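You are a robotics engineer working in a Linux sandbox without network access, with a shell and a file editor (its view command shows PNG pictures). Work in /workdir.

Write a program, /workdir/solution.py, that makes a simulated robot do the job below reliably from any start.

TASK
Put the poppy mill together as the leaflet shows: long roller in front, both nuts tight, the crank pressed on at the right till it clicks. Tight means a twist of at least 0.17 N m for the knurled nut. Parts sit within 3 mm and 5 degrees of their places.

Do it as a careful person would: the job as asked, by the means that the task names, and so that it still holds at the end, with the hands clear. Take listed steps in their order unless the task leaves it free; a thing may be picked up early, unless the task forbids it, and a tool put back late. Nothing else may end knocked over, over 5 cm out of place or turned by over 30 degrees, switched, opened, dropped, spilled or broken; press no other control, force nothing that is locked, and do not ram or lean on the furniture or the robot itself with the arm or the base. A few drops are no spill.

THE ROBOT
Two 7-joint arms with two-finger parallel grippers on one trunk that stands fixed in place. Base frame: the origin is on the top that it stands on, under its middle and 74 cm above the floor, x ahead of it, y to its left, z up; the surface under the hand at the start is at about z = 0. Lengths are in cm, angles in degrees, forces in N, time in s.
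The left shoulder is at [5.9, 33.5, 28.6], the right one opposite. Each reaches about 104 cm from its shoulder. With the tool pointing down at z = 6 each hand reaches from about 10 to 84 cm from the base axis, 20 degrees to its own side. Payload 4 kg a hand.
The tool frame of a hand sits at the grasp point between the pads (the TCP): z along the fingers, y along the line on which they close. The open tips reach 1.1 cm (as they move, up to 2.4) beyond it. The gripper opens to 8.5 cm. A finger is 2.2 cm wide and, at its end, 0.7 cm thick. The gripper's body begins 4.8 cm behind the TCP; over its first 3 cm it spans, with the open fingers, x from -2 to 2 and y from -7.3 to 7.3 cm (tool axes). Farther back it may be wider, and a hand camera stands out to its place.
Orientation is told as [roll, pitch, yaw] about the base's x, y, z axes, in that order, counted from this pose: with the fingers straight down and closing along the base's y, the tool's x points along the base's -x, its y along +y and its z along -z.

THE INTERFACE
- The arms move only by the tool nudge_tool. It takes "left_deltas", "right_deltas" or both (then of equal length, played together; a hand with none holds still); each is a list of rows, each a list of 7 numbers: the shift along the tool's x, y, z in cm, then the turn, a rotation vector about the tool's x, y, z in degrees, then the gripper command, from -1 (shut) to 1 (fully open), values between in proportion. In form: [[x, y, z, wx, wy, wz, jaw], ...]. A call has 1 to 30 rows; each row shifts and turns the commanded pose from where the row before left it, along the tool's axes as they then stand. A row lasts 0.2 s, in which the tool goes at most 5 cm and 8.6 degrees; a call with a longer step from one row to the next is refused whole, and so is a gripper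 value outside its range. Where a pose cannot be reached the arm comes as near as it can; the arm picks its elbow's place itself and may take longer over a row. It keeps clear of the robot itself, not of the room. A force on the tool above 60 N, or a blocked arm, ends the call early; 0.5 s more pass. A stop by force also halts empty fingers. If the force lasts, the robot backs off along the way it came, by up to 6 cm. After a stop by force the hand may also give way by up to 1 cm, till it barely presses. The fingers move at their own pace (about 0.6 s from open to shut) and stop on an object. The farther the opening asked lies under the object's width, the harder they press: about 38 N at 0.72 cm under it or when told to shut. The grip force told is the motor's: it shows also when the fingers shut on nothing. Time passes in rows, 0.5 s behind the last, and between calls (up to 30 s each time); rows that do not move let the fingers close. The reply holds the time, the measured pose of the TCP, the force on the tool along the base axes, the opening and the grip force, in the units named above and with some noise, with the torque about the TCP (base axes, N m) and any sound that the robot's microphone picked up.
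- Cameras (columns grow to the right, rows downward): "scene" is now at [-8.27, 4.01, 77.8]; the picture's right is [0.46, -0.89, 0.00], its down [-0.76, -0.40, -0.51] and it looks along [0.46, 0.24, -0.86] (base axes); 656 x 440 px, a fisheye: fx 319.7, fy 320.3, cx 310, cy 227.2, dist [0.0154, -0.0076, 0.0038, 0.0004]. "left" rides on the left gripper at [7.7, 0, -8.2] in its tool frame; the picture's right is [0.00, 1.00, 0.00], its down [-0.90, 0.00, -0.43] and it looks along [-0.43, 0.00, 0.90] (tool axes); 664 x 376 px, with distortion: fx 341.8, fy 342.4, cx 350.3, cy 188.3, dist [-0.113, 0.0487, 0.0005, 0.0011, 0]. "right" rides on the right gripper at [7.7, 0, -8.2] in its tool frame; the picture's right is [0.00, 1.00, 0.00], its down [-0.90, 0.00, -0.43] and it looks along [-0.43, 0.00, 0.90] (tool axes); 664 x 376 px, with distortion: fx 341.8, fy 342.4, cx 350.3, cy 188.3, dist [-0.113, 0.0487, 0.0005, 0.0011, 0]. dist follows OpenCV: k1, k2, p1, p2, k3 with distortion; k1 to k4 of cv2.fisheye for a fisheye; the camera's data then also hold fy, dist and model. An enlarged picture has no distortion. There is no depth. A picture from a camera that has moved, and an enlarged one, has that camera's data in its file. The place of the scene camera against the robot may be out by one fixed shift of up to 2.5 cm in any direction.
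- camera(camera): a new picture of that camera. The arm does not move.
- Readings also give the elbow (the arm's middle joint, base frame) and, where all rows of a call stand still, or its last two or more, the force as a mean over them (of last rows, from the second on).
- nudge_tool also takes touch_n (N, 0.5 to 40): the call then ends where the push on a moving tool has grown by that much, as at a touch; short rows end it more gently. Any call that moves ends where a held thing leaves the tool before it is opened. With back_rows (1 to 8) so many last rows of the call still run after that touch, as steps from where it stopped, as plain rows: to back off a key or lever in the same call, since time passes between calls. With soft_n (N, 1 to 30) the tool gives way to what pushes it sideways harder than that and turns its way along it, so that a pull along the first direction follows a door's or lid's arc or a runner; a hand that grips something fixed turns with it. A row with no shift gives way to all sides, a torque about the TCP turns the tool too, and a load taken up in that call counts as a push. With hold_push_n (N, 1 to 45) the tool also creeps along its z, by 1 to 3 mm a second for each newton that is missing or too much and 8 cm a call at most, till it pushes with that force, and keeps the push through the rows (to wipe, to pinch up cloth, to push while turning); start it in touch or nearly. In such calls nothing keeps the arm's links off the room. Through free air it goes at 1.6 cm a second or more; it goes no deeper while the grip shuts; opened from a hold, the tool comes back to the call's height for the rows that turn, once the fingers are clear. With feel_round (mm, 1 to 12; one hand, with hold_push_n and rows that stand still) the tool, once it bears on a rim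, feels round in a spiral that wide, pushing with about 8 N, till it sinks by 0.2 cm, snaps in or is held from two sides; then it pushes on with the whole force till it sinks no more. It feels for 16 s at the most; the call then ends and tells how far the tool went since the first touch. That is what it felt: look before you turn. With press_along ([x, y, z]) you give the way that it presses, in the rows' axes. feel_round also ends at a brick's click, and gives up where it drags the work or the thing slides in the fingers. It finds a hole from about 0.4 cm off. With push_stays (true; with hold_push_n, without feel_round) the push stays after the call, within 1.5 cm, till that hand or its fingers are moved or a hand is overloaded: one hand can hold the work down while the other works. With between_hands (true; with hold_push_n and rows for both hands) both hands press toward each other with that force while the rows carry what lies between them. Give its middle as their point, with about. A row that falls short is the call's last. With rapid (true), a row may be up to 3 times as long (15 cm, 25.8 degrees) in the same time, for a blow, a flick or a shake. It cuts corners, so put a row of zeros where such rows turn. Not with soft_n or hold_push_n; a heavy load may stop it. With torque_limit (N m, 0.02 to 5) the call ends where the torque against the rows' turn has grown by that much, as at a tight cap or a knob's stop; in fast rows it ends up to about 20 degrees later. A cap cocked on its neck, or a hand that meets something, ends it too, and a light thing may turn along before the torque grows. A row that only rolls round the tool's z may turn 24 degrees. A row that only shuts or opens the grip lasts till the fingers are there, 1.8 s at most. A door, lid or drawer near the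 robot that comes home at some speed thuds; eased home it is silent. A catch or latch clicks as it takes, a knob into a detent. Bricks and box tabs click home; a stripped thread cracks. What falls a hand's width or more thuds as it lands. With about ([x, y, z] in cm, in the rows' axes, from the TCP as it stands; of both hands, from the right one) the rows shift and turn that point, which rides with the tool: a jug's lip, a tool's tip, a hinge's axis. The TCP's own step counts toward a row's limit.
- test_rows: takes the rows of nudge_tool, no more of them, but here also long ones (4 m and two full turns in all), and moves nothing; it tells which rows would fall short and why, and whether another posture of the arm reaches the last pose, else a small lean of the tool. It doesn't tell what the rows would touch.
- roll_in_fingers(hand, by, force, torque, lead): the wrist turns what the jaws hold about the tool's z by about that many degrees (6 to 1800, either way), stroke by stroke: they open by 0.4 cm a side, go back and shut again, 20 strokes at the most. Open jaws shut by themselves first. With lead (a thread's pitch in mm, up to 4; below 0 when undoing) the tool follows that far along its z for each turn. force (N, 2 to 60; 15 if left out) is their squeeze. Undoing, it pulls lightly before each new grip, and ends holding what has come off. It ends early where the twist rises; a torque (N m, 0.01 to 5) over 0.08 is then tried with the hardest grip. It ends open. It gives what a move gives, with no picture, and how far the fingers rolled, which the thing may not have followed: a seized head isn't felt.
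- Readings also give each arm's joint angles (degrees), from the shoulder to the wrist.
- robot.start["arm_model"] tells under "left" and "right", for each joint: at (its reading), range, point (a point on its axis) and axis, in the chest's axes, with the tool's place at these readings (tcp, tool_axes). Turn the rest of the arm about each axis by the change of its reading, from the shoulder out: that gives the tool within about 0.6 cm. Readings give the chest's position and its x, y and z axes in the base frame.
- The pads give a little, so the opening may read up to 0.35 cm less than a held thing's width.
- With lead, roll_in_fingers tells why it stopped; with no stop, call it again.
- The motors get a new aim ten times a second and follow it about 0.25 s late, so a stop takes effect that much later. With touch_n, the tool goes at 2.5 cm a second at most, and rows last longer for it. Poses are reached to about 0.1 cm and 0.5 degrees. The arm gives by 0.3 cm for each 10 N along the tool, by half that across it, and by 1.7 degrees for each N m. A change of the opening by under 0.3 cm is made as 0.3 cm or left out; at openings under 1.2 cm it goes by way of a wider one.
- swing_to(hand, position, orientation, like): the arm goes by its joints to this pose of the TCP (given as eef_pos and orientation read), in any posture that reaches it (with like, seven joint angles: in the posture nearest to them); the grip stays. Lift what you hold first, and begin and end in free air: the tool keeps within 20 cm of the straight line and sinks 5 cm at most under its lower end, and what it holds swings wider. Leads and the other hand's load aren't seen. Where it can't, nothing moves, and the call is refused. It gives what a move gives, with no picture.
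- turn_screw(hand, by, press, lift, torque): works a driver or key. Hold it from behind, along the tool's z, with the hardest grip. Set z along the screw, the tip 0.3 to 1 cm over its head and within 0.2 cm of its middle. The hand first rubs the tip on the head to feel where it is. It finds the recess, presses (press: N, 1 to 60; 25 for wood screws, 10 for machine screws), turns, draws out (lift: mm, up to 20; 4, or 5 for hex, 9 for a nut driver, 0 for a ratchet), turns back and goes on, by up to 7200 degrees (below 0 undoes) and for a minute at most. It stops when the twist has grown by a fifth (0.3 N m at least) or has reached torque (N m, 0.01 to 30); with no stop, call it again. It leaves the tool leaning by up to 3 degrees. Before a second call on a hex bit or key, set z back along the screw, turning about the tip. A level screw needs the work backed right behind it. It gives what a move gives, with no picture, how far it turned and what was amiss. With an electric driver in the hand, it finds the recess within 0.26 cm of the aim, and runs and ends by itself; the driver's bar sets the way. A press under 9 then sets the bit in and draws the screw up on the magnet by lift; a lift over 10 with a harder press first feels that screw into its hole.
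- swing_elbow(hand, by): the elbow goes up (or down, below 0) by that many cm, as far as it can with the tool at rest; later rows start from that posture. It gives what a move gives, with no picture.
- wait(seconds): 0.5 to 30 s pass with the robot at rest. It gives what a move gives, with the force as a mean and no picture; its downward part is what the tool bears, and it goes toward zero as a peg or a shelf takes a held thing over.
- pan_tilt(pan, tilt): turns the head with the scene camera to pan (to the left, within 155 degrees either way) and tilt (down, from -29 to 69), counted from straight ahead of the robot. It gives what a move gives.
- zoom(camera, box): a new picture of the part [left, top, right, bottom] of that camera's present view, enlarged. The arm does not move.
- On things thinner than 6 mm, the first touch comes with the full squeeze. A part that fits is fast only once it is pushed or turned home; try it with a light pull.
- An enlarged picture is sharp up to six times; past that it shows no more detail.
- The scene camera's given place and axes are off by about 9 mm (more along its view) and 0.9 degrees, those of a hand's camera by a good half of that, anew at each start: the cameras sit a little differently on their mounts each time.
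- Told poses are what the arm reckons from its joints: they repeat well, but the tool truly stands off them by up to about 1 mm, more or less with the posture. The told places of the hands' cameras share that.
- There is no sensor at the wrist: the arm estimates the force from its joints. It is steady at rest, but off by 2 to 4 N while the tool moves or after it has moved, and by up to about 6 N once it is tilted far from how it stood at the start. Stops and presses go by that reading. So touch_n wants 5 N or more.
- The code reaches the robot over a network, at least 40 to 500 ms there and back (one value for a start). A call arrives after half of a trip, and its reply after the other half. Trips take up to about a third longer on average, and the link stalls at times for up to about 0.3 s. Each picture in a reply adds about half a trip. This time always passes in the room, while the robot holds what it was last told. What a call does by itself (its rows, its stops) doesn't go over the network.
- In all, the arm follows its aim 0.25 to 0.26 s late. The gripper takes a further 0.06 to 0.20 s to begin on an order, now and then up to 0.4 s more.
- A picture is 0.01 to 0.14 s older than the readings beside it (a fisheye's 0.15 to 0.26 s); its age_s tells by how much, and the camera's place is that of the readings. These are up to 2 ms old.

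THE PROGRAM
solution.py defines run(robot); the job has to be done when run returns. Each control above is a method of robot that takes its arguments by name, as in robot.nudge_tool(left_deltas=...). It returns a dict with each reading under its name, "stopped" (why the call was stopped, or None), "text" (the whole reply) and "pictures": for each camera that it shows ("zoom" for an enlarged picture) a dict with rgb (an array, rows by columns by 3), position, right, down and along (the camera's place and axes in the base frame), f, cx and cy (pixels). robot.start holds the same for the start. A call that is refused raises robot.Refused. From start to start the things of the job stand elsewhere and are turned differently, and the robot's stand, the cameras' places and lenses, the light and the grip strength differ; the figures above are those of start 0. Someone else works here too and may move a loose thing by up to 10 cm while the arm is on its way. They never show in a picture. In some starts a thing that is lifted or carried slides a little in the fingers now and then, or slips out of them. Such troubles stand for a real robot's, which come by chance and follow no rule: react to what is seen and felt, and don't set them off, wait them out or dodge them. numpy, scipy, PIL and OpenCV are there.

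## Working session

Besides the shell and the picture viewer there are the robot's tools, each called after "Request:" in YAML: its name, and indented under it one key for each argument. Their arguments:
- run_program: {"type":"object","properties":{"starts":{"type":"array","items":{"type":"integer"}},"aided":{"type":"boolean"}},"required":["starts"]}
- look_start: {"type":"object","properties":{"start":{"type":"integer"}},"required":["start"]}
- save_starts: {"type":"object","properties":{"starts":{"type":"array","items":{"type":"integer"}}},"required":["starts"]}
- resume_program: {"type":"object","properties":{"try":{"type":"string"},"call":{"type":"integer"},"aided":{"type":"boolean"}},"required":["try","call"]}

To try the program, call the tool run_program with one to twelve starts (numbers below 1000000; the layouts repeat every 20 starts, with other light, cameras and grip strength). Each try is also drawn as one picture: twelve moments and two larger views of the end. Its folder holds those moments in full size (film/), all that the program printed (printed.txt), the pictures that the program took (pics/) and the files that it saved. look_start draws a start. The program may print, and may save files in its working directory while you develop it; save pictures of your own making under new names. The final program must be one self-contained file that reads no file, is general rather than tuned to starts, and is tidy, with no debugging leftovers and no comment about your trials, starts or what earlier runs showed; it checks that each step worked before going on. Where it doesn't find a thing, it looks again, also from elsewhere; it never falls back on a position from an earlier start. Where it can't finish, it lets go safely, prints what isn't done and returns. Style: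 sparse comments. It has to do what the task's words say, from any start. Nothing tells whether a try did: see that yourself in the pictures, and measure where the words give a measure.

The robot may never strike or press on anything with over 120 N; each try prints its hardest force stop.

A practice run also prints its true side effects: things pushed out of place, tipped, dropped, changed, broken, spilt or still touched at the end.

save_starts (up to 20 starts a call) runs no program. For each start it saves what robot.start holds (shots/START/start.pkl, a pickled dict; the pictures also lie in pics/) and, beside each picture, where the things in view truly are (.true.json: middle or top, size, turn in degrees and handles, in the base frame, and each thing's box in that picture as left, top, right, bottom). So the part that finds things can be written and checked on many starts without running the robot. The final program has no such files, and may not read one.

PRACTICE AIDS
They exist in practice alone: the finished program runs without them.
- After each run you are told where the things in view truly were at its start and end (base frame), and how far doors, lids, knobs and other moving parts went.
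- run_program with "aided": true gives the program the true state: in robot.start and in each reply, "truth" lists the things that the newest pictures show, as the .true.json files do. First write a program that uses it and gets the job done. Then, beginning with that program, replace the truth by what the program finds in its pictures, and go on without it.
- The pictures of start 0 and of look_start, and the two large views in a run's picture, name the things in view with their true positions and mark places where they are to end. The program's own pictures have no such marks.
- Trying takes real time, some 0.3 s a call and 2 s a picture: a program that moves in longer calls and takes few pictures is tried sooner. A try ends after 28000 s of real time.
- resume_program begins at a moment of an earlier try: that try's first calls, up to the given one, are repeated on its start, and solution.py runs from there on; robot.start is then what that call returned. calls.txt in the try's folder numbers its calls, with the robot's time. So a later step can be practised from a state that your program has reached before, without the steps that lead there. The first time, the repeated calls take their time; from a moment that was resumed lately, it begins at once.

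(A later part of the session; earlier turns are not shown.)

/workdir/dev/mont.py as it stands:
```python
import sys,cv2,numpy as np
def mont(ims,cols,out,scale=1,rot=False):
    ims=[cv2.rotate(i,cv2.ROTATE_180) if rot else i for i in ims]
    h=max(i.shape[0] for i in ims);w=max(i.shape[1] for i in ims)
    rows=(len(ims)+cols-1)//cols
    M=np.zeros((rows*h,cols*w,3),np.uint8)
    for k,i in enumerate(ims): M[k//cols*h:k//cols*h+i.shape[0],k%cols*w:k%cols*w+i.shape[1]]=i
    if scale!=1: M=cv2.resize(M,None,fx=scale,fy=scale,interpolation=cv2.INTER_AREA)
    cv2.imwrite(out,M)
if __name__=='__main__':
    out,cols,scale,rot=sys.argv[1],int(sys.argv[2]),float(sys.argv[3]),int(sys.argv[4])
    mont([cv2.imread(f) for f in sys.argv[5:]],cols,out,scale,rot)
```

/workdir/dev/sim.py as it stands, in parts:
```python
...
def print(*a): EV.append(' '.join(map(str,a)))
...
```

Request:
run_program:
  starts: [200,205,209,210,211,212,213]

```text
start 200: the program ran to its end; ended at 906 s after 321 calls; force stops 0; side effects: none; picture: runs/028_start200/film.png
truly, at the start (base frame, cm): meal scuttle middle [21.8, 5.5, 2.5], turned -119.0 degrees; long roller middle [22.6, -11.0, 2.8], turned 31.0 degrees; short roller middle [15.7, -13.5, 2.8], turned 31.0 degrees; axle keeper middle [39.7, 40.9, 1.6], turned 65.0 degrees; axle keeper middle [30.0, 18.5, 1.6], turned 6.0 degrees; seed hopper middle [60.6, 8.2, 4.3], turned 101.0 degrees; hopper cover middle [35.5, -21.4, 1.8], turned -171.0 degrees; knurled nut middle [41.7, 20.8, 0.8], turned -78.0 degrees; knurled nut middle [43.4, 27.5, 0.8], turned 173.0 degrees; mill crank middle [24.9, -29.5, 1.1], turned -75.0 degrees; leaflet middle [65.9, -32.7, 13.3], turned -87.0 degrees; roller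 rest middle [18.9, -11.6, 1.6], turned -59.0 degrees
truly, at the end (base frame, cm): meal scuttle middle [38.3, 0.1, 3.7], turned -90.0 degrees; long roller middle [37.9, -1.3, 9.6], turned -180.0 degrees; short roller middle [41.6, 0.1, 9.6], turned 0.0 degrees; axle keeper middle [39.8, -5.6, 11.8], turned 91.0 degrees; axle keeper middle [39.8, 5.8, 11.8], turned -90.0 degrees; seed hopper middle [39.8, 0.0, 15.9], turned 90.0 degrees; hopper cover middle [39.9, 0.1, 21.2], turned -90.0 degrees; knurled nut middle [39.8, 5.7, 14.2], turned -84.0 degrees; knurled nut middle [39.8, -5.7, 14.2], turned 125.0 degrees; mill crank middle [37.9, -10.2, 6.3], turned 178.0 degrees
[233] crank: the fingers met something on their way to the crank
[274] PRESS True 19 [-1.  0. -0.] went 0.19
[321] The poppy mill is put together.

start 205: the program ran to its end; ended at 2270 s after 1114 calls; force stops 0; side effects: none; picture: runs/028_start205/film.png
truly, at the start (base frame, cm): meal scuttle middle [17.1, 17.6, 2.5], turned -153.0 degrees; long roller middle [17.1, -21.4, 2.8], turned -24.0 degrees; short roller middle [11.1, -17.2, 2.8], turned -24.0 degrees; axle keeper middle [17.2, 4.8, 1.6], turned -118.0 degrees; axle keeper middle [45.9, 31.7, 1.6], turned -124.0 degrees; seed hopper middle [51.8, 0.3, 4.3], turned -151.0 degrees; hopper cover middle [36.4, -27.4, 1.8], turned 109.0 degrees; knurled nut middle [32.4, 21.0, 0.8], turned 55.0 degrees; knurled nut middle [37.7, 20.4, 0.8], turned -114.0 degrees; mill crank middle [22.8, -36.4, 1.1], turned 0.0 degrees; roller rest middle [14.5, -18.7, 1.6], turned -114.0 degrees
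truly, at the end (base frame, cm): meal scuttle middle [33.3, -4.9, 3.7], turned -90.0 degrees; long roller middle [33.0, -6.3, 9.6], turned 0.0 degrees; short roller middle [36.6, -4.9, 9.6], turned -180.0 degrees; axle keeper middle [34.8, 0.8, 11.8], turned -90.0 degrees; axle keeper middle [34.9, -10.6, 11.8], turned -90.0 degrees; seed hopper middle [36.1, -54.0, 4.3], turned 150.0 degrees; hopper cover middle [36.4, -27.4, 1.8], turned 109.0 degrees; knurled nut middle [12.4, -43.5, 0.8], turned 38.0 degrees; knurled nut middle [34.8, 0.7, 14.2], turned -133.0 degrees; mill crank middle [22.8, -36.4, 1.1], turned 0.0 degrees
[64] scuttle: the fingers met something on their way to the scuttle
[90] LAY scuttle [ 36. -55.] [0]
[199] caught keeper 1
[261] right nut: the nut 2 isn't to be seen where it was put
[301] right nut: the nut 2 slipped out of the fingers
[364] LAY hopper [ 36. -54.] [0]
[380] right nut: the nut 2 isn't where it was
[428] LAY nut 2 [48. 36.] [0]
[463] right nut: the nut 2 isn't to be seen where it was put
[499] right nut: the nut 2 isn't where it was
[561] right nut: the nut 2 isn't where it was
[616] right nut: the nut 2 slipped out of the fingers
[667] right nut: the nut 2 slipped out of the fingers
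[706] right nut: the nut 2 slipped out of the fingers
[755] right nut: the nut 2 slipped out of the fingers
[806] right nut: the nut 2 slipped out of the fingers
[847] right nut: the nut 2 slipped out of the fingers
[894] right nut: the nut 2 slipped out of the fingers
[942] right nut: the nut 2 slipped out of the fingers
[987] right nut: the nut 2 slipped out of the fingers
[1023] right nut: the nut 2 slipped out of the fingers
[1064] right nut: the nut 2 slipped out of the fingers
[1111] right nut: the nut 2 slipped out of the fingers
[1111] Stopped: no success with the right nut.
[1114] Not fitted: right nut, crank, hopper, cover.

start 209: the program ran to its end; ended at 1012 s after 363 calls; force stops 0; side effects: none; picture: runs/028_start209/film.png
truly, at the start (base frame, cm): meal scuttle middle [21.5, -7.3, 2.5], turned -10.0 degrees; long roller middle [26.3, -33.2, 2.8], turned -31.0 degrees; short roller middle [20.8, -28.3, 2.8], turned -31.0 degrees; axle keeper middle [43.2, 7.3, 1.6], turned 86.0 degrees; axle keeper middle [8.0, -5.8, 1.6], turned 162.0 degrees; seed hopper middle [24.0, 17.8, 4.3], turned 179.0 degrees; hopper cover middle [44.8, -38.6, 1.8], turned 142.0 degrees; knurled nut middle [45.0, 13.3, 0.8], turned -122.0 degrees; knurled nut middle [34.8, 23.2, 0.8], turned -85.0 degrees; mill crank middle [30.9, -47.5, 2.9], turned 179.0 degrees; leaflet middle [65.9, -42.9, 13.3], turned -86.0 degrees; roller rest middle [24.0, -30.2, 1.6], turned -121.0 degrees
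truly, at the end (base frame, cm): meal scuttle middle [38.3, -10.0, 3.7], turned -90.0 degrees; long roller middle [38.0, -11.3, 9.6], turned 0.0 degrees; short roller middle [41.7, -10.0, 9.6], turned -180.0 degrees; axle keeper middle [39.8, -4.2, 11.8], turned 90.0 degrees; axle keeper middle [39.8, -15.7, 11.8], turned -90.0 degrees; seed hopper middle [39.8, -10.1, 15.9], turned 90.0 degrees; hopper cover middle [39.9, -10.1, 21.2], turned -90.0 degrees; knurled nut middle [39.8, -4.3, 14.2], turned -136.0 degrees; mill crank middle [38.0, -20.2, 6.3], turned 0.0 degrees
[72] caught scuttle
[165] right keeper: the keeper 1 slipped out of the fingers
[195] LAY keeper 1 [48. 26.] [0]
[316] PRESS True 19 [-0. -0.  1.] went 0.46
[363] The poppy mill is put together.

start 210: the program ran to its end; ended at 230 s after 115 calls; force stops 0; side effects: none; picture: runs/028_start210/film.png
truly, at the start (base frame, cm): meal scuttle middle [24.0, -2.1, 2.5], turned -98.0 degrees; long roller middle [22.1, -25.6, 2.8], turned -11.0 degrees; short roller middle [15.3, -22.9, 2.8], turned -11.0 degrees; axle keeper middle [25.2, 13.1, 1.6], turned -35.0 degrees; axle keeper middle [33.7, 18.8, 1.6], turned 160.0 degrees; seed hopper middle [56.2, 8.7, 4.3], turned -110.0 degrees; hopper cover middle [37.6, -28.4, 1.8], turned 169.0 degrees; knurled nut middle [39.5, 10.2, 0.8], turned 119.0 degrees; knurled nut middle [27.7, 24.1, 0.8], turned -65.0 degrees; mill crank middle [37.7, -48.0, 2.9], turned -153.0 degrees; roller rest middle [18.9, -23.6, 1.6], turned -101.0 degrees; leaflet middle [64.3, -43.5, 13.3], turned -85.0 degrees
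truly, at the end (base frame, cm): meal scuttle middle [38.2, -9.9, 3.7], turned -89.0 degrees; long roller middle [22.1, -25.6, 2.8], turned -11.0 degrees; short roller middle [15.3, -22.9, 2.8], turned -11.0 degrees; axle keeper middle [25.2, 13.1, 1.6], turned -35.0 degrees; axle keeper middle [33.7, 18.8, 1.6], turned 160.0 degrees; seed hopper middle [56.2, 8.7, 4.3], turned -110.0 degrees; hopper cover middle [37.6, -28.4, 1.8], turned 169.0 degrees; knurled nut middle [39.5, 10.2, 0.8], turned 119.0 degrees; knurled nut middle [27.7, 24.1, 0.8], turned -65.0 degrees; mill crank middle [37.7, -48.0, 2.9], turned -153.0 degrees; roller rest middle [18.9, -23.6, 1.6], turned -101.0 degrees
[71] scuttle: the scuttle sits 0.3 cm and 3 degrees off its place
[81] scuttle: the scuttle slipped out of the fingers
[112] scuttle: the left arm finds no clear way
[112] LAY scuttle [51. 33.] [0]
[112] scuttle: the left arm finds no clear way
[112] LAY scuttle [51. 32.] [0]
[112] scuttle: the left arm finds no clear way
[112] LAY scuttle [49. 33.] [0]
[112] scuttle: the left arm finds no clear way
[112] LAY scuttle [49. 32.] [0]
[112] scuttle: the left arm finds no clear way
[112] LAY scuttle [41. 41.] [0]
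[112] scuttle: the left arm finds no clear way
[112] LAY scuttle [41. 39.] [0]
[112] scuttle: the left arm finds no clear way
[112] LAY scuttle [39. 39.] [0]
[112] scuttle: the left arm finds no clear way
[112] LAY scuttle [39. 41.] [0]
[112] scuttle: the left arm finds no clear way
[112] LAY scuttle [51. 31.] [0]
[112] scuttle: the left arm finds no clear way
[112] LAY scuttle [49. 31.] [0]
[112] scuttle: the left arm finds no clear way
[112] LAY scuttle [59. 43.] [0]
[112] scuttle: the left arm finds no clear way
[112] LAY scuttle [41. 41.] [0]
[112] scuttle: the left arm finds no clear way
[112] LAY scuttle [57. 43.] [0]
[112] scuttle: the left arm finds no clear way
[112] LAY scuttle [39. 41.] [0]
[112] scuttle: the left arm finds no clear way
[112] LAY scuttle [59. 41.] [0]
[112] scuttle: the left arm finds no clear way
[112] LAY scuttle [39. 39.] [0]
[112] scuttle: the left arm finds no clear way
[112] LAY scuttle [57. 41.] [0]
[112] scuttle: the left arm finds no clear way
[112] Stopped: no success with the scuttle.
[112] LAY scuttle [50. 33.] [0]
[112] last moves: the left arm finds no clear way
[112] LAY scuttle [51. 33.] [0]
[112] last moves: the left arm finds no clear way
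[112] LAY scuttle [41. 40.] [0]
[112] last moves: the left arm finds no clear way
[112] LAY scuttle [57. 43.] [0]
[112] last moves: the left arm finds no clear way
[115] Not fitted: scuttle, long roller, short roller, left keeper, right keeper, left nut, right nut, crank, hopper, cover.

start 211: the program ran to its end; ended at 973 s after 369 calls; force stops 0; side effects: none; picture: runs/028_start211/film.png
truly, at the start (base frame, cm): meal scuttle middle [50.3, -12.3, 2.5], turned 149.0 degrees; long roller middle [68.8, -14.7, 2.8], turned 108.0 degrees; short roller middle [69.7, -22.0, 2.8], turned 108.0 degrees; axle keeper middle [27.5, -16.0, 1.6], turned 59.0 degrees; axle keeper middle [39.9, 0.5, 1.6], turned 47.0 degrees; seed hopper middle [28.0, 12.1, 4.3], turned -169.0 degrees; hopper cover middle [75.7, 7.9, 1.8], turned -139.0 degrees; knurled nut middle [26.1, -5.1, 0.8], turned 123.0 degrees; knurled nut middle [21.4, -8.8, 0.8], turned 85.0 degrees; mill crank middle [79.9, -9.6, 2.9], turned -83.0 degrees; roller rest middle [68.6, -18.5, 1.6], turned 18.0 degrees
truly, at the end (base frame, cm): meal scuttle middle [55.1, 3.3, 3.7], turned 0.0 degrees; long roller middle [56.3, 2.9, 9.6], turned 90.0 degrees; short roller middle [55.0, 6.7, 9.6], turned -90.0 degrees; axle keeper middle [60.6, 4.8, 11.8], turned 180.0 degrees; axle keeper middle [49.4, 4.8, 11.8], turned 0.0 degrees; seed hopper middle [55.0, 4.8, 15.9], turned -180.0 degrees; hopper cover middle [55.0, 4.8, 21.2], turned -180.0 degrees; knurled nut middle [49.3, 4.8, 14.2], turned 102.0 degrees; knurled nut middle [60.7, 4.8, 14.2], turned 132.0 degrees; mill crank middle [65.2, 3.2, 6.3], turned 90.0 degrees
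[199] right nut: the nut 2 doesn't sit in the fingers as it was taken
[199] LAY nut 2 [28. -4.] [0]
[252] LAY crank [ 49. -22.] [2]
[272] LAY crank [24. -9.] [0]
[311] PRESS False 24 [-1. -0. -0.] went 0.05
[322] PRESS True 26 [-1. -0. -0.] went 0.13
[369] The poppy mill is put together.

start 212: the program ran to its end; ended at 858 s after 320 calls; force stops 0; side effects: none; picture: runs/028_start212/film.png
truly, at the start (base frame, cm): meal scuttle middle [16.8, -5.8, 2.5], turned -61.0 degrees; long roller middle [44.9, -32.0, 2.8], turned -3.0 degrees; short roller middle [37.8, -30.2, 2.8], turned -3.0 degrees; axle keeper middle [39.8, 7.5, 1.6], turned -9.0 degrees; axle keeper middle [24.8, 16.6, 1.6], turned -34.0 degrees; seed hopper middle [50.3, 14.9, 4.3], turned -20.0 degrees; hopper cover middle [55.3, -8.0, 1.8], turned -3.0 degrees; knurled nut middle [34.0, 18.0, 0.8], turned -90.0 degrees; knurled nut middle [23.0, 24.5, 0.8], turned 13.0 degrees; mill crank middle [36.5, -47.7, 1.1], turned -53.0 degrees; roller rest middle [41.4, -30.4, 1.6], turned -93.0 degrees; leaflet middle [62.3, -40.6, 13.3], turned -83.0 degrees
truly, at the end (base frame, cm): meal scuttle middle [38.3, -10.1, 3.7], turned -90.0 degrees; long roller middle [37.9, -11.3, 9.6], turned -180.0 degrees; short roller middle [41.7, -10.1, 9.6], turned -180.0 degrees; axle keeper middle [39.7, -4.3, 11.8], turned -90.0 degrees; axle keeper middle [39.7, -15.8, 11.8], turned -90.0 degrees; seed hopper middle [39.9, -10.0, 15.9], turned -90.0 degrees; hopper cover middle [39.9, -10.1, 21.2], turned 90.0 degrees; knurled nut middle [39.8, -4.3, 14.2], turned -118.0 degrees; knurled nut middle [39.8, -15.7, 14.2], turned -30.0 degrees; mill crank middle [37.9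, -20.2, 6.3], turned 180.0 degrees
[195] right nut: the nut 2 slipped out of the fingers
[271] PRESS True 19 [ 1. -0.  0.] went 0.29
[320] The poppy mill is put together.

start 213: the program ran to its end; ended at 931 s after 318 calls; force stops 0; side effects: none; picture: runs/028_start213/film.png
truly, at the start (base frame, cm): meal scuttle middle [29.6, 24.3, 2.5], turned -171.0 degrees; long roller middle [21.4, -8.7, 2.8], turned 26.0 degrees; short roller middle [14.3, -10.7, 2.8], turned 26.0 degrees; axle keeper middle [22.2, 6.2, 1.6], turned 92.0 degrees; axle keeper middle [19.3, 12.7, 1.6], turned 30.0 degrees; seed hopper middle [37.4, 44.4, 4.3], turned 110.0 degrees; hopper cover middle [37.5, -28.2, 1.8], turned -178.0 degrees; knurled nut middle [44.4, 24.5, 0.8], turned 35.0 degrees; knurled nut middle [38.8, 24.2, 0.8], turned -146.0 degrees; mill crank middle [19.5, -32.7, 1.1], turned -46.0 degrees; roller rest middle [17.6, -9.0, 1.6], turned -64.0 degrees
truly, at the end (base frame, cm): meal scuttle middle [38.3, -0.1, 3.7], turned -90.0 degrees; long roller middle [37.9, -1.3, 9.6], turned -180.0 degrees; short roller middle [41.7, 0.0, 9.6], turned 0.0 degrees; axle keeper middle [39.8, 5.7, 11.8], turned 90.0 degrees; axle keeper middle [39.8, -5.7, 11.8], turned -90.0 degrees; seed hopper middle [39.8, -0.1, 15.9], turned 90.0 degrees; hopper cover middle [39.8, 0.0, 21.2], turned -90.0 degrees; knurled nut middle [39.8, -5.7, 14.2], turned 1.0 degrees; knurled nut middle [39.8, 5.7, 14.2], turned -175.0 degrees; mill crank middle [37.9, -10.2, 6.3], turned 172.0 degrees
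[236] LAY crank [44. 31.] [0]
[265] PRESS True 19 [-1.  0. -0.] went 0.14
[285] caught hopper
[318] The poppy mill is put together.
```

```bash
cd /workdir; awk -F'[][ ]' '$2>=58 && $2<=113' runs/028_start210/say.txt | cut -c1-210 | head -75
```

```text
[58 111s]   jaws 0.0 0.48 F [0.1, 2.0, 1.7]
[61 114s]   travel left True [19.07 -9.96  8.41] err [ 0.07 -0.    0.06  0.    0.1  -0.17] elbow off 19 [40, 49, -54] 0.0s
[62 114s]   match sight scuttle [0.82 0.78]
[62 114s]   sight hold [ 0.08  0.04 -0.03] [ 0.1   0.29 -0.01]
[62 114s]   match <lambda> body [0.93 0.04]
[62 114s]   anchor [-0.09 -0.01 -0.02  0.   -0.01 -0.01]
[65 122s]   feel short 0.11 err [ 0.04  0.11 -0.   -0.1  -0.01 -0.19] F [-0.2, 1.2, 0.4]
[66 122s]   feel short -0.01 err [-0.02 -0.02  0.01 -0.1   0.09  0.31] F [1.0, 0.8, 0.3]
[67 124s]   feel short 0.04 err [-0.04  0.04 -0.03 -0.1  -0.01  0.01] F [-1.1, 0.9, -0.3]
[68 125s]   feel short 0.12 err [-0.01  0.04 -0.11 -0.   -0.01 -0.09] F [-2.0, 2.7, 2.7]
[69 127s]   jaws 2.48 2.48 F [0.8, 0.7, 1.1]
[71 129s]   match <lambda> body [0.9  0.89]
[71 129s]   anchor [-0.12 -0.03 -0.07 -0.02 -0.02 -0.14]
[71 129s]   match check scuttle [0.73 0.55]
[71 129s] CHECK scuttle [-0.46  0.03  1.41 -2.92  0.91  0.6 ]
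[71 129s] PRINT scuttle: the scuttle sits 0.3 cm and 3 degrees off its place
[71 129s] choose scuttle left w 0.45 open 1.35 pick [33.71 -9.65  7.96] tilt 3 roll 216 play 36 put [33.69 -9.95  7.61] tilt 0 roll 213 play 39 0.3s
[73 132s]   travel left True [33.83 -9.24 15.95] err [ 0.08 -0.09 -0.02  0.03 -0.22 -0.15] elbow off 19 [23, 48, -60] 0.0s
[74 132s]   match inspect scuttle [0.75 0.61]
[74 132s]   inspect scuttle [39.21 -9.99  1.41 -2.92  0.94  0.46] moved [0.18 0.18]
[77 136s]   feel short -0.07 err [ 0.    0.01  0.07 -0.05  0.08  0.08] F [1.0, 1.1, 0.4]
[78 137s]   jaws 0.0 0.48 F [1.4, 0.4, 0.6]
[81 141s]    > nudge_tool stopped in row 4 (left hand): the held thing left the tool; the commanded pose is now the measured one None
[81 141s] PRINT scuttle: the scuttle slipped out of the fingers
[82 143s] FIND AGAIN
[84 147s]   travel left True [41.71 46.02 41.05] err [-0.08 -0.02  0.04 -0.2   0.1  -0.09] elbow off 9 [-64, 17, -62] 0.1s
[85 151s]   straighten left [-64.3  17.1 -61.7  76.3  14.9  95.1  19.3] [-20.7   9.1  -0.3  77.7  -0.1  93.3  34.6]
[92 151s]   find scene scuttle 0.32 [  -3.13   59.31    5.94  121.86   11.03 -121.86]
[94 161s]   travel right True [ 41.94 -11.94  19.26] err [-0.08  0.03 -0.02  0.    0.2  -0.1 ] elbow off 8 [5, 26, -36] 0.0s
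[97 165s]   travel right True [38.2  -5.45 19.26] err [ 0.03  0.16 -0.05  0.2  -0.   -0.2 ] elbow off 19 [0, 40, -67] 0.0s
[100 170s]   travel right True [ 32.87 -59.85  41.05] err [-0.31  0.02  0.18  0.3   0.3   0.5 ] elbow off 9 [-91, 17, -64] 0.1s
[101 173s]   straighten right [-90.9  17.4 -63.6  76.8  15.2  95.   34.2] [-47.9   9.1  -2.5  77.8   0.   93.4  49.8]
[103 179s]   travel left True [ 34.02 -10.87  19.38] err [-0.03  0.07 -0.14  0.   -0.1   0.1 ] elbow off 11 [36, 40, -39] 0.1s
[104 179s]   looks 3 at [38.2  -9.78  2.15]
[104 179s]   cand scuttle False [276.03   0.7    0.59] [39.18 -9.97  1.24 -2.92  0.95  0.25] 3.3s
[104 179s]   cand scuttle False [49.47  0.53  0.38] [  39.19   -9.34    4.96 -179.84   -7.66    0.  ] 3.3s
[104 179s]   cand scuttle False [43.23  0.5   0.2 ] [ 36.91 -11.13   0.07  -0.     0.   -93.2 ] 3.3s
[104 179s] choose scuttle left w 0.45 open 1.35 pick [33.52 -9.66  7.79] tilt 3 roll 217 play 36 put [33.69 -9.95  7.61] tilt 0 roll 213 play 39 0.3s
[106 187s]   travel left True [33.65 -9.25 15.78] err [ 0.11  0.05  0.02  0.07  0.29 -0.22] elbow off 6 [42, 35, -21] 0.1s
[107 187s]   match inspect scuttle [0.69 0.55]
[107 187s]   inspect scuttle [39.16 -9.92  1.28 -2.96  1.09  1.19] moved [0.07 0.95]
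[110 191s]   feel short 0.0 err [-0.02 -0.02 -0.    0.24 -0.15 -0.29] F [0.3, 0.6, 0.9]
[111 192s]   jaws 0.0 0.52 F [0.3, -1.5, 1.2]
[112 194s]   travel left False [19.07 -9.96  8.41] err [ -0.29 -14.43  -2.45  -1.47   3.41  -0.92] elbow off 6 [43, 39, -20] 2.7s
[112 194s] PRINT scuttle: the left arm finds no clear way
[112 194s] choose scuttle left w 0.52 open 0.52 pick [33.5  -9.66 10.86] tilt 4 roll 217 play 40 put [47.67 27.96  6.46] tilt 0 roll 203 play 27 0.3s
[112 194s] PRINT LAY scuttle [51. 33.] [0]
[112 194s]   travel left False [47.67 27.96  9.46] err [ 6.54 39.66 -1.4  -3.12  2.32 59.02] elbow off 6 [43, 39, -20] 2.6s
[112 194s] PRINT scuttle: the left arm finds no clear way
[112 194s] choose scuttle left w 0.52 open 0.52 pick [33.5  -9.66 10.86] tilt 4 roll 217 play 40 put [45.33 32.    6.46] tilt 0 roll 269 play 24 0.3s
[112 194s] PRINT LAY scuttle [51. 32.] [0]
[112 194s]   travel left False [45.33 32.    9.46] err [41.66 11.83 -1.4  -1.47  3.41 -0.96] elbow off 6 [43, 39, -20] 2.6s
[112 194s] PRINT scuttle: the left arm finds no clear way
[112 194s] choose scuttle left w 0.52 open 0.52 pick [33.5  -9.66 10.86] tilt 4 roll 217 play 40 put [52.33 27.96  6.46] tilt 0 roll 144 play 32 0.2s
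[112 194s] PRINT LAY scuttle [49. 33.] [0]
[112 194s]   travel left False [52.33 27.96  9.46] err [-35.12  23.16  -1.4   -4.45   0.52 119.  ] elbow off 6 [43, 39, -20] 2.0s
[112 194s] PRINT scuttle: the left arm finds no clear way
[112 194s] choose scuttle left w 0.52 open 0.52 pick [33.5  -9.66 10.86] tilt 4 roll 217 play 40 put [54.67 32.    6.46] tilt 0 roll 89 play 35 0.3s
[112 194s] PRINT LAY scuttle [49. 32.] [0]
[112 194s]   travel left False [54.67 32.    9.46] err [-41.66 -21.16  -1.4   -5.33  -2.3  178.95] elbow off 6 [43, 39, -20] 1.9s
[112 194s] PRINT scuttle: the left arm finds no clear way
[112 194s] choose scuttle left w 0.52 open 0.52 pick [33.5  -9.66 10.86] tilt 4 roll 217 play 40 put [37.67 35.96  6.46] tilt 0 roll 215 play 16 0.3s
[112 194s] PRINT LAY scuttle [41. 41.] [0]
[112 194s]   travel left False [37.67 35.96  9.46] err [19.2  41.59 -1.4  -3.12  2.32 59.02] elbow off 6 [43, 39, -20] 1.4s
[112 194s] PRINT scuttle: the left arm finds no clear way
[112 194s] choose scuttle left w 0.52 open 0.52 pick [33.5  -9.66 10.86] tilt 4 roll 217 play 40 put [35.96 42.33  6.46] tilt 0 roll 317 play 16 0.3s
[112 194s] PRINT LAY scuttle [41. 39.] [0]
[112 194s]   travel left False [35.96 42.33  9.46] err [ 46.26 -23.87  -1.4   -0.54   3.72 -30.94] elbow off 6 [43, 39, -20] 1.5s
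[112 194s] PRINT scuttle: the left arm finds no clear way
[112 194s] choose scuttle left w 0.52 open 0.52 pick [33.5  -9.66 10.86] tilt 4 roll 217 play 40 put [44.04 42.33  6.46] tilt 0 roll 74 play 24 0.3s
[112 194s] PRINT LAY scuttle [39. 39.] [0]
[112 194s]   travel left False [44.04 42.33  9.46] err [ -39.76  -35.12   -1.4     3.97    3.13 -150.89] elbow off 6 [43, 39, -20] 2.1s
[112 194s] PRINT scuttle: the left arm finds no clear way
[112 194s] choose scuttle left w 0.52 open 0.52 pick [33.5  -9.66 10.86] tilt 4 roll 217 play 40 put [42.33 35.96  6.46] tilt 0 roll 155 play 21 0.2s
[112 194s] PRINT LAY scuttle [39. 41.] [0]
```

View /workdir/runs/028_start210/film.png

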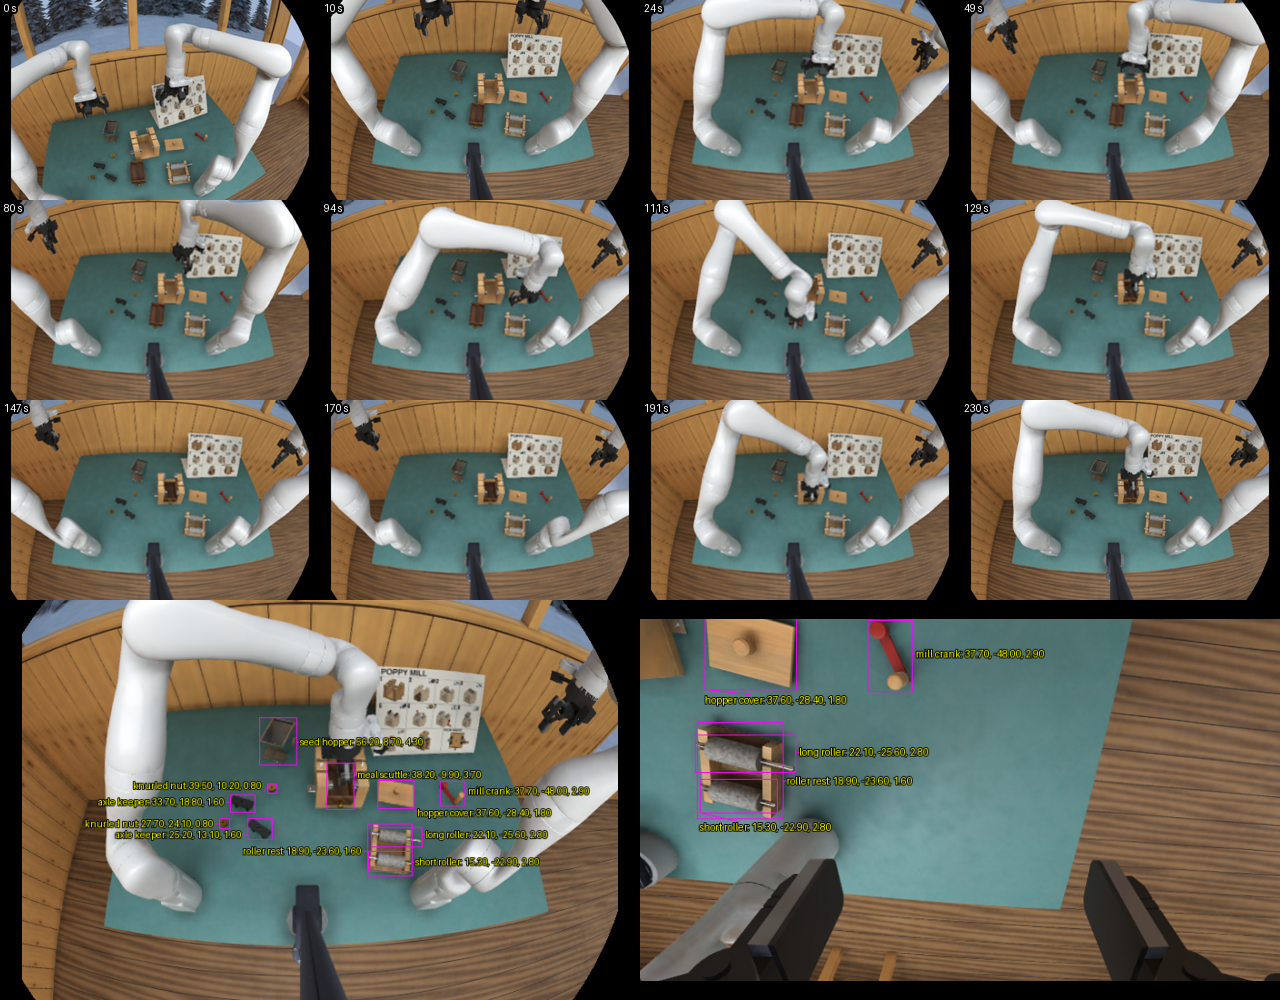

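```bash
cd /workdir; cat dev/env.py | head -60; python3 -c "
import cv2,numpy as np
a=[cv2.imread('runs/028_start210/'+n) for n in ('o071_scuttle.jpg','o074_scuttle.jpg')]
print([x.shape for x in a])
cv2.imwrite('/tmp/v.png',np.vstack([cv2.resize(x,(1100,int(1100*x.shape[0]/x.shape[1]))) for x in a]))"
```

```text
import sys,glob,pickle,json,time
sys.path.insert(0,'/workdir/dev')
from mont import mont
for _f in sorted(glob.glob('/workdir/src/[a-z]_*.py')): exec(compile(open(_f).read(),_f,'exec'))
np.set_printoptions(precision=2,suppress=True,linewidth=200)
def draw(view,objs,im=None,col=(255,255,0),step=.1):
    if im is None: im=np.ascontiguousarray(view.rgb[:,:,::-1]).copy()
    for k,(sh,T) in enumerate(objs):
        P,_=view.edge_spots(sh,T,objs[:k]+objs[k+1:],step)
        for u in view.project(apply(T,P)): im[int(round(u[1])),int(round(u[0]))]=col
    return im
def yaw(T): return np.degrees(np.arctan2(T[1,0],T[0,0]))
def views(run):
    out=[]
    for d in pickle.load(open(f'/workdir/runs/{run}/views.pkl','rb')):
        cam=Camera(d['side'],[.5]*6); cam.fix.T=d['fix']; cam.table=d['table']+np.float32(np.log(200))*(d['table'][0]<7); T=d['told']
        v=View(dict(rgb=cv2.imdecode(d['rgb'],1),f=d['f'],cx=d['centre'][0],cy=d['centre'][1],position=T[:3,3],right=T[:3,0],down=T[:3,1],along=T[:3,2]),cam,d['tool'])
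        v.d=d; out.append(v)
    return {v.d['n']:v for v in out}
def six(T): return np.r_[T[:3,3],turn_of(T)]
def big(view,objs,box=None,k=3,step=.05,hiders=()):
    im=cv2.resize(np.ascontiguousarray(view.rgb[:,:,::-1]),None,fx=k,fy=k,interpolation=cv2.INTER_CUBIC)
    for sh,T in objs:
        P,_=view.edge_spots(sh,T,list(hiders),step)
        for u in (view.project(apply(T,P))+.5)*k-.5: im[int(round(u[1])),int(round(u[0]))]=(255,255,0)
    im=im[::-1,::-1]
    if box: im=im[box[1]*k:box[3]*k,box[0]*k:box[2]*k]
    return np.ascontiguousarray(im)
class Fake:
    Refused=RuntimeError
    def __init__(s,start): s.start=start
    def test_rows(s,**k): return {}
def load(run,n):
    d,arms,head=pickle.load(open(f'/workdir/runs/{run}/state{n}.pkl','rb'))
    job=Job(Fake(pickle.load(open(f'/workdir/runs/{run}/start.pkl','rb')))); job.__dict__.update(d)
    job.head.fix.T,job.head.table=head['T'],head['table']
    for a,s in zip(job.arms,arms):
        c=s.pop('camera'); a.__dict__.update(s); a.camera.fix.T,a.camera.table=c['T'],c['table']
    return job
def ways_of(job,step): return [Way(w.cost,[job.places[step.anchor]@T for T in w.poses]) for w in step.ways]
[(377, 664, 3), (377, 664, 3)]
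```

View /tmp/v.png

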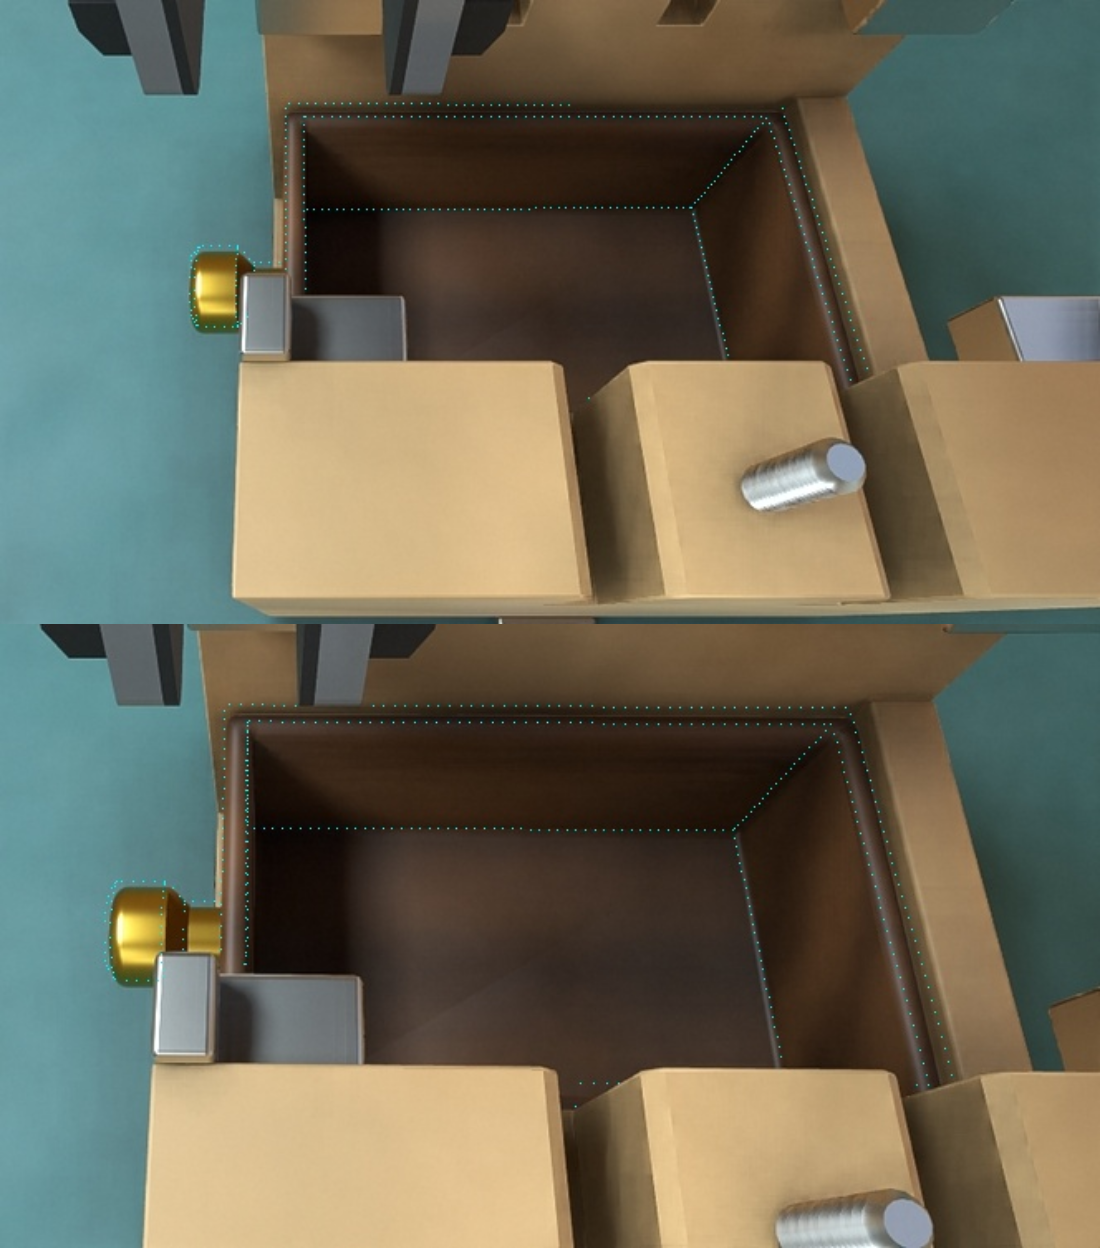

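```bash
cd /workdir; awk -F'[][ ]' '$2>=245 && $2<=470' runs/028_start205/say.txt | grep -v "travel\|match <l\|anchor\|straighten\|raise elbow" | cut -c1-190 | head -120
```

```text
[245 588s]   match inspect nut [0.73 1.  ]
[245 588s]   inspect nut 2 [32.32 21.08  0.04 -0.06 -0.06  1.32] moved [0.11 2.08]
[248 593s]   feel short -0.02 err [-0.08  0.09  0.01  0.1   0.08 -0.18] F [-1.2, -2.4, 0.9]
[249 594s]   jaws 0.0 2.48 F [-1.1, -1.7, 0.5]
[255 602s]   match sight nut [0.62 1.  ]
[255 602s]   sight hold [-0.11  0.01  0.04] [-0.12 -1.41  0.05]
[258 607s]   feel short 0.75 err [ 0.    0.07 -0.75  0.3  -0.11 -0.22] F [-0.7, -0.6, -0.3]
[260 619s]   roll 240 0.27 False None z 16.84
[261 619s]   match check nut [0.01 1.  ]
[261 619s] PRINT right nut: the nut 2 isn't to be seen where it was put
[262 625s] FIND AGAIN
[272 635s]   find scene nut 0.56 [58.44 66.03  1.25 84.85 35.42 35.42]
[281 650s]   looks 3 at [58.99 65.49  1.25]
[281 650s]   cand nut 2 False [20.58  0.35  1.  ] [71.93 65.07  1.26 69.45 69.02 69.02] 3.4s
[281 650s]   cand nut 2 False [14.51  0.34  1.  ] [72.09 64.7   1.23 55.   87.91 87.91] 3.4s
[281 650s]   cand nut 2 False [6.64 0.34 0.65] [73.34 60.76  0.01 -0.   -0.    1.83] 3.4s
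[293 671s]   looks 3 at [ 34.85 -10.61  15.05]
[293 671s]   cand nut 2 False [99.65  0.61  0.41] [44.05 -1.17  0.01  0.    0.    0.02] 2.5s
[293 671s]   cand nut 2 False [99.12  0.55  0.46] [ 44.44  -0.24   1.27  88.76 -17.52 -17.52] 2.5s
[293 671s]   cand nut 2 False [87.08  0.52  0.46] [ 44.71  -0.34   1.26  86.28 -30.17 -30.17] 2.5s
[293 671s]   cand nut 2 True [340.85   0.87   0.86] [  34.77    0.74   13.38   -0.9    -0.11 -105.24] 49.8s
[293 671s]   cand nut 2 True [340.66   0.87   0.86] [ 34.77   0.74  13.38  -0.69   0.47 -29.  ] 49.8s
[293 671s]   cand nut 2 True [340.22   0.87   0.86] [ 34.77   0.74  13.38  -0.79   0.21 -58.83] 49.8s
[293 671s] choose nut 2 right w 2.45 open 4.65 pick [34.8   0.77 16.17] tilt 1 roll 215 play 46 put [ 34.86 -10.61  16.74] tilt 0 roll 218 play 39 0.1s
[296 703s]   match inspect nut [0.71 0.66]
[296 703s]   inspect nut 2 [  34.79    0.79   13.42   -0.97   -0.08 -104.81] moved [0.07 0.43]
[299 707s]   feel short -0.05 err [ 0.07  0.03  0.05  0.08  0.15 -0.12] F [-1.0, -0.9, 0.5]
[300 708s]   jaws 0.0 2.48 F [-0.3, -3.2, 0.9]
[301 710s]    > nudge_tool stopped in row 5 (right hand): the held thing left the tool; the commanded pose is now the measured one None
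[301 710s] PRINT right nut: the nut 2 slipped out of the fingers
[302 711s] FIND AGAIN
[311 716s]   find scene nut 0.58 [  72.42   64.95    1.25   40.68 -101.77 -101.77]
[320 736s]   looks 2 at [71.89 65.51  1.25]
[320 736s]   cand nut 2 False [72.64  0.43  1.  ] [ 72.89  55.08   1.28  32.28 108.45 108.45] 2.9s
[320 736s]   cand nut 2 False [42.15  0.43  0.6 ] [55.73 65.13  0.01  0.   -0.   -2.8 ] 2.9s
[320 736s]   cand nut 2 False [42.06  0.42  0.57] [ 55.76  65.53   1.56 179.97   3.09   0.  ] 2.9s
[332 763s]   looks 2 at [73.32 55.72  1.28]
[332 763s]   cand nut 2 False [46.75  0.36  0.84] [ 62.37  64.04   1.26  56.4  -86.34 -86.34] 2.9s
[332 763s]   cand nut 2 False [41.87  0.4   1.  ] [73.33 53.01  0.04 -0.   -0.    1.66] 2.9s
[332 763s]   cand nut 2 False [35.61  0.38  1.  ] [ 63.7   65.74   1.44 179.75   9.54   0.  ] 2.9s
[342 784s]   looks 3 at [34.7   0.96 15.96]
[342 784s]   cand nut 2 False [247.47   0.77   0.67] [43.95 -1.14 -0.03 -0.   -0.    1.4 ] 2.9s
[342 784s]   cand nut 2 False [222.79   0.59   0.67] [  43.97   -1.16    1.61 -179.97   -3.29   -0.  ] 2.9s
[342 784s]   cand nut 2 False [202.93   0.62   0.67] [ 43.43  -2.03   1.27  28.76 110.98 110.98] 2.9s
[353 801s]   looks 3 at [43.95 -1.14  0.74]
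[353 801s]   cand nut 2 False [244.12   0.6    1.  ] [43.93 -1.18 -0.11 -0.    0.   -1.21] 4.3s
[353 801s]   cand nut 2 False [167.85   0.48   1.  ] [ 44.25  -0.26   1.11  89.05 -15.34 -15.34] 4.3s
[353 801s]   cand nut 2 False [162.13   0.46   1.  ] [ 43.93  -1.18   1.74 179.99  -2.11  -0.  ] 4.3s
[353 801s]   cand nut 2 True [246.68   0.61   1.  ] [ 43.91  -1.23  -0.12   0.01   1.95 131.75] 55.6s
[353 801s]   cand nut 2 True [246.09   0.61   1.  ] [ 43.91  -1.23  -0.12  -1.74  -0.   -49.29] 55.6s
[353 801s]   cand nut 2 True [243.96   0.61   1.  ] [ 43.91  -1.23  -0.12   1.24   2.14 177.  ] 55.6s
[353 801s] choose nut 2 NONE {} 0.8s
[353 801s] MAKE WAY nut 2
[353 801s] choose nut 2 NONE {} 0.6s
[353 801s] choose nut 2 NONE {} 1.7s
[353 801s] choose nut 2 NONE {} 0.6s
[353 801s] choose nut 2 NONE {} 0.0s
[353 801s] choose nut 2 right w 2.45 open 4.65 pick [44.91 -1.47  2.89] tilt 30 roll 216 play 40 put [48.   34.98  3.02] tilt 30 roll 304 play 21 1.6s
[353 801s] choose hopper right w 7.8 open 8.5 pick [51.74  0.49  7.56] tilt 0 roll 276 play 46 put [ 36.   -54.     7.57] tilt 0 roll 265 play 23 0.8s
[359 842s]   match inspect hopper [0.83 1.  ]
[359 842s]   inspect hopper [ 52.22   0.54  -0.02   0.03  -0.05 120.59] moved [0.48 0.86]
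[362 846s]   feel short -0.03 err [-0.01  0.11  0.03 -0.22 -0.25 -0.01] F [-0.8, -1.2, -0.2]
[363 848s]   jaws 0.0 7.75 F [-0.6, -0.3, 4.1]
[364 850s] PRINT LAY hopper [ 36. -54.] [0]
[369 858s]   match sight hopper [0.87 1.  ]
[369 858s]   sight hold [ 0.02 -0.    0.01] [ 0.01  0.12 -0.07]
[371 861s]   feel short 0.17 err [-0.03 -0.11 -0.17  0.01 -0.18 -0.07] F [-1.2, -1.7, 1.5]
[372 862s]   jaws 8.5 8.53 F [-1.7, -1.6, -1.1]
[374 864s]   match inspect hopper [0.8 1. ]
[374 864s]   inspect hopper [ 36.09 -54.    -0.02   0.14  -0.05  60.09] moved [0.04 0.13]
[374 864s] choose nut 2 NONE {} 0.4s
[374 864s] MAKE WAY nut 2
[374 864s] choose nut 2 NONE {} 0.4s
[374 864s] choose nut 2 right w 2.45 open 4.65 pick [44.91 -1.47  2.89] tilt 30 roll 216 play 40 put [48.   34.98  3.02] tilt 30 roll 304 play 21 1.0s
[374 864s] choose nut 2 right w 2.45 open 4.65 pick [44.91 -1.47  2.89] tilt 30 roll 216 play 40 put [48.   34.98  3.02] tilt 30 roll 304 play 21 1.1s
[380 876s]   match inspect nut [0.35 1.  ]
[380 876s] PRINT right nut: the nut 2 isn't where it was
[380 876s] FIND AGAIN
[391 884s]   find scene nut 0.58 [  72.49   64.96    1.25   41.76 -100.85 -100.85]
[402 908s]   looks 3 at [71.94 65.51  1.25]
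[402 908s]   cand nut 2 False [40.71  0.38  0.98] [73.89 54.68 -0.03 -0.   -0.   -1.63] 5.0s
[402 908s]   cand nut 2 False [0. 0. 0.] [ 43.91  -1.23  -0.12   0.01   1.95 131.75] 5.0s
[402 908s]   cand nut 2 False [-7.96  0.32  1.  ] [73.79 62.96 -0.01  0.    0.   -0.99] 5.0s
[416 940s]   looks 3 at [43.92 -1.21  1.  ]
[416 940s]   cand nut 2 False [258.14   0.68   0.85] [44.06 -1.2  -0.12 -0.    0.   -0.67] 4.1s
[416 940s]   cand nut 2 False [257.04   0.69   0.85] [ 44.04  -1.23  -0.16   0.01   1.95 131.58] 4.1s
[416 940s]   cand nut 2 False [236.02   0.55   0.85] [ 44.05  -1.21   1.71 179.98  -2.58  -0.  ] 4.1s
[416 940s] choose nut 2 NONE {} 0.6s
[416 940s] MAKE WAY nut 2
[416 940s] choose nut 2 NONE {} 0.6s
[416 940s] choose nut 2 right w 2.45 open 4.65 pick [45.04 -1.47  2.9 ] tilt 30 roll 213 play 40 put [48.   34.98  3.02] tilt 30 roll 304 play 21 1.3s
[416 940s] choose nut 2 right w 2.45 open 4.65 pick [45.04 -1.47  2.9 ] tilt 30 roll 213 play 40 put [48.   34.98  3.02] tilt 30 roll 304 play 21 1.7s
[423 962s]   match inspect nut [0.59 1.  ]
[423 962s]   inspect nut 2 [43.96 -1.17 -0.08 -0.    0.19  2.91] moved [0.11 3.58]
[426 966s]   feel short -0.03 err [-0.05 -0.08  0.03  0.14  0.08 -0.02] F [-1.2, 0.1, -0.7]
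[427 967s]   jaws 0.0 2.45 F [-1.1, 0.4, -0.6]
[428 969s] PRINT LAY nut 2 [48. 36.] [0]
[433 974s]   match sight nut [0.52 1.  ]
[433 974s]   match sight nut [0.52 1.  ]
[433 974s]   match sight nut [0.52 1.  ]
[433 974s]   match sight nut [0.37 1.  ]
[433 974s]   match sight nut [0.33 1.  ]
[433 974s]   match sight nut [0.51 1.  ]
[433 974s]   match sight nut [0.52 1.  ]
[433 974s]   match sight nut [0.47 1.  ]
[433 974s]   match sight nut [0.43 1.  ]
[433 974s]   match sight nut [0.25 1.  ]
[433 974s]   sight hold [-0.01  0.02 -0.01] [-0.54  0.08  0.28]
[435 978s]   feel short 0.13 err [-0.13 -0.11 -0.08 -0.04  0.08 -0.07] F [-1.8, -1.0, 0.8]
[436 980s]   jaws 4.45 4.43 F [-0.8, 0.0, -1.4]
[438 982s]   match inspect nut [0.59 1.  ]
[438 982s]   inspect nut 2 [ 48.12  36.01  -0.03   0.09   0.07 -75.14] moved [0.06 0.28]
[438 982s] choose nut 2 left w 2.45 open 4.65 pick [48.12 36.01  3.01] tilt 0 roll 139 play 22 put [ 34.86 -10.61  16.99] tilt 0 roll 138 play 52 0.3s
[445 996s]   match inspect nut [0.7 1. ]
[445 996s]   inspect nut 2 [ 47.99  35.88  -0.01  -0.01   0.09 -74.86] moved [0.19 0.3 ]
[448 1001s]   feel short -0.04 err [-0.01 -0.03  0.04  0.02  0.02  0.14] F [-0.3, -1.3, -1.3]
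[449 1002s]   jaws 0.0 2.48 F [-0.1, -1.6, -0.5]
[454 1009s]   match sight nut [0.63 1.  ]
[454 1009s]   sight hold [-0.12 -0.    0.12] [ 0.38 -1.7  -0.07]
[457 1014s]   feel short 0.58 err [ 0.07  0.03 -0.58 -0.03  0.1   0.09] F [0.5, -0.1, -0.2]
```

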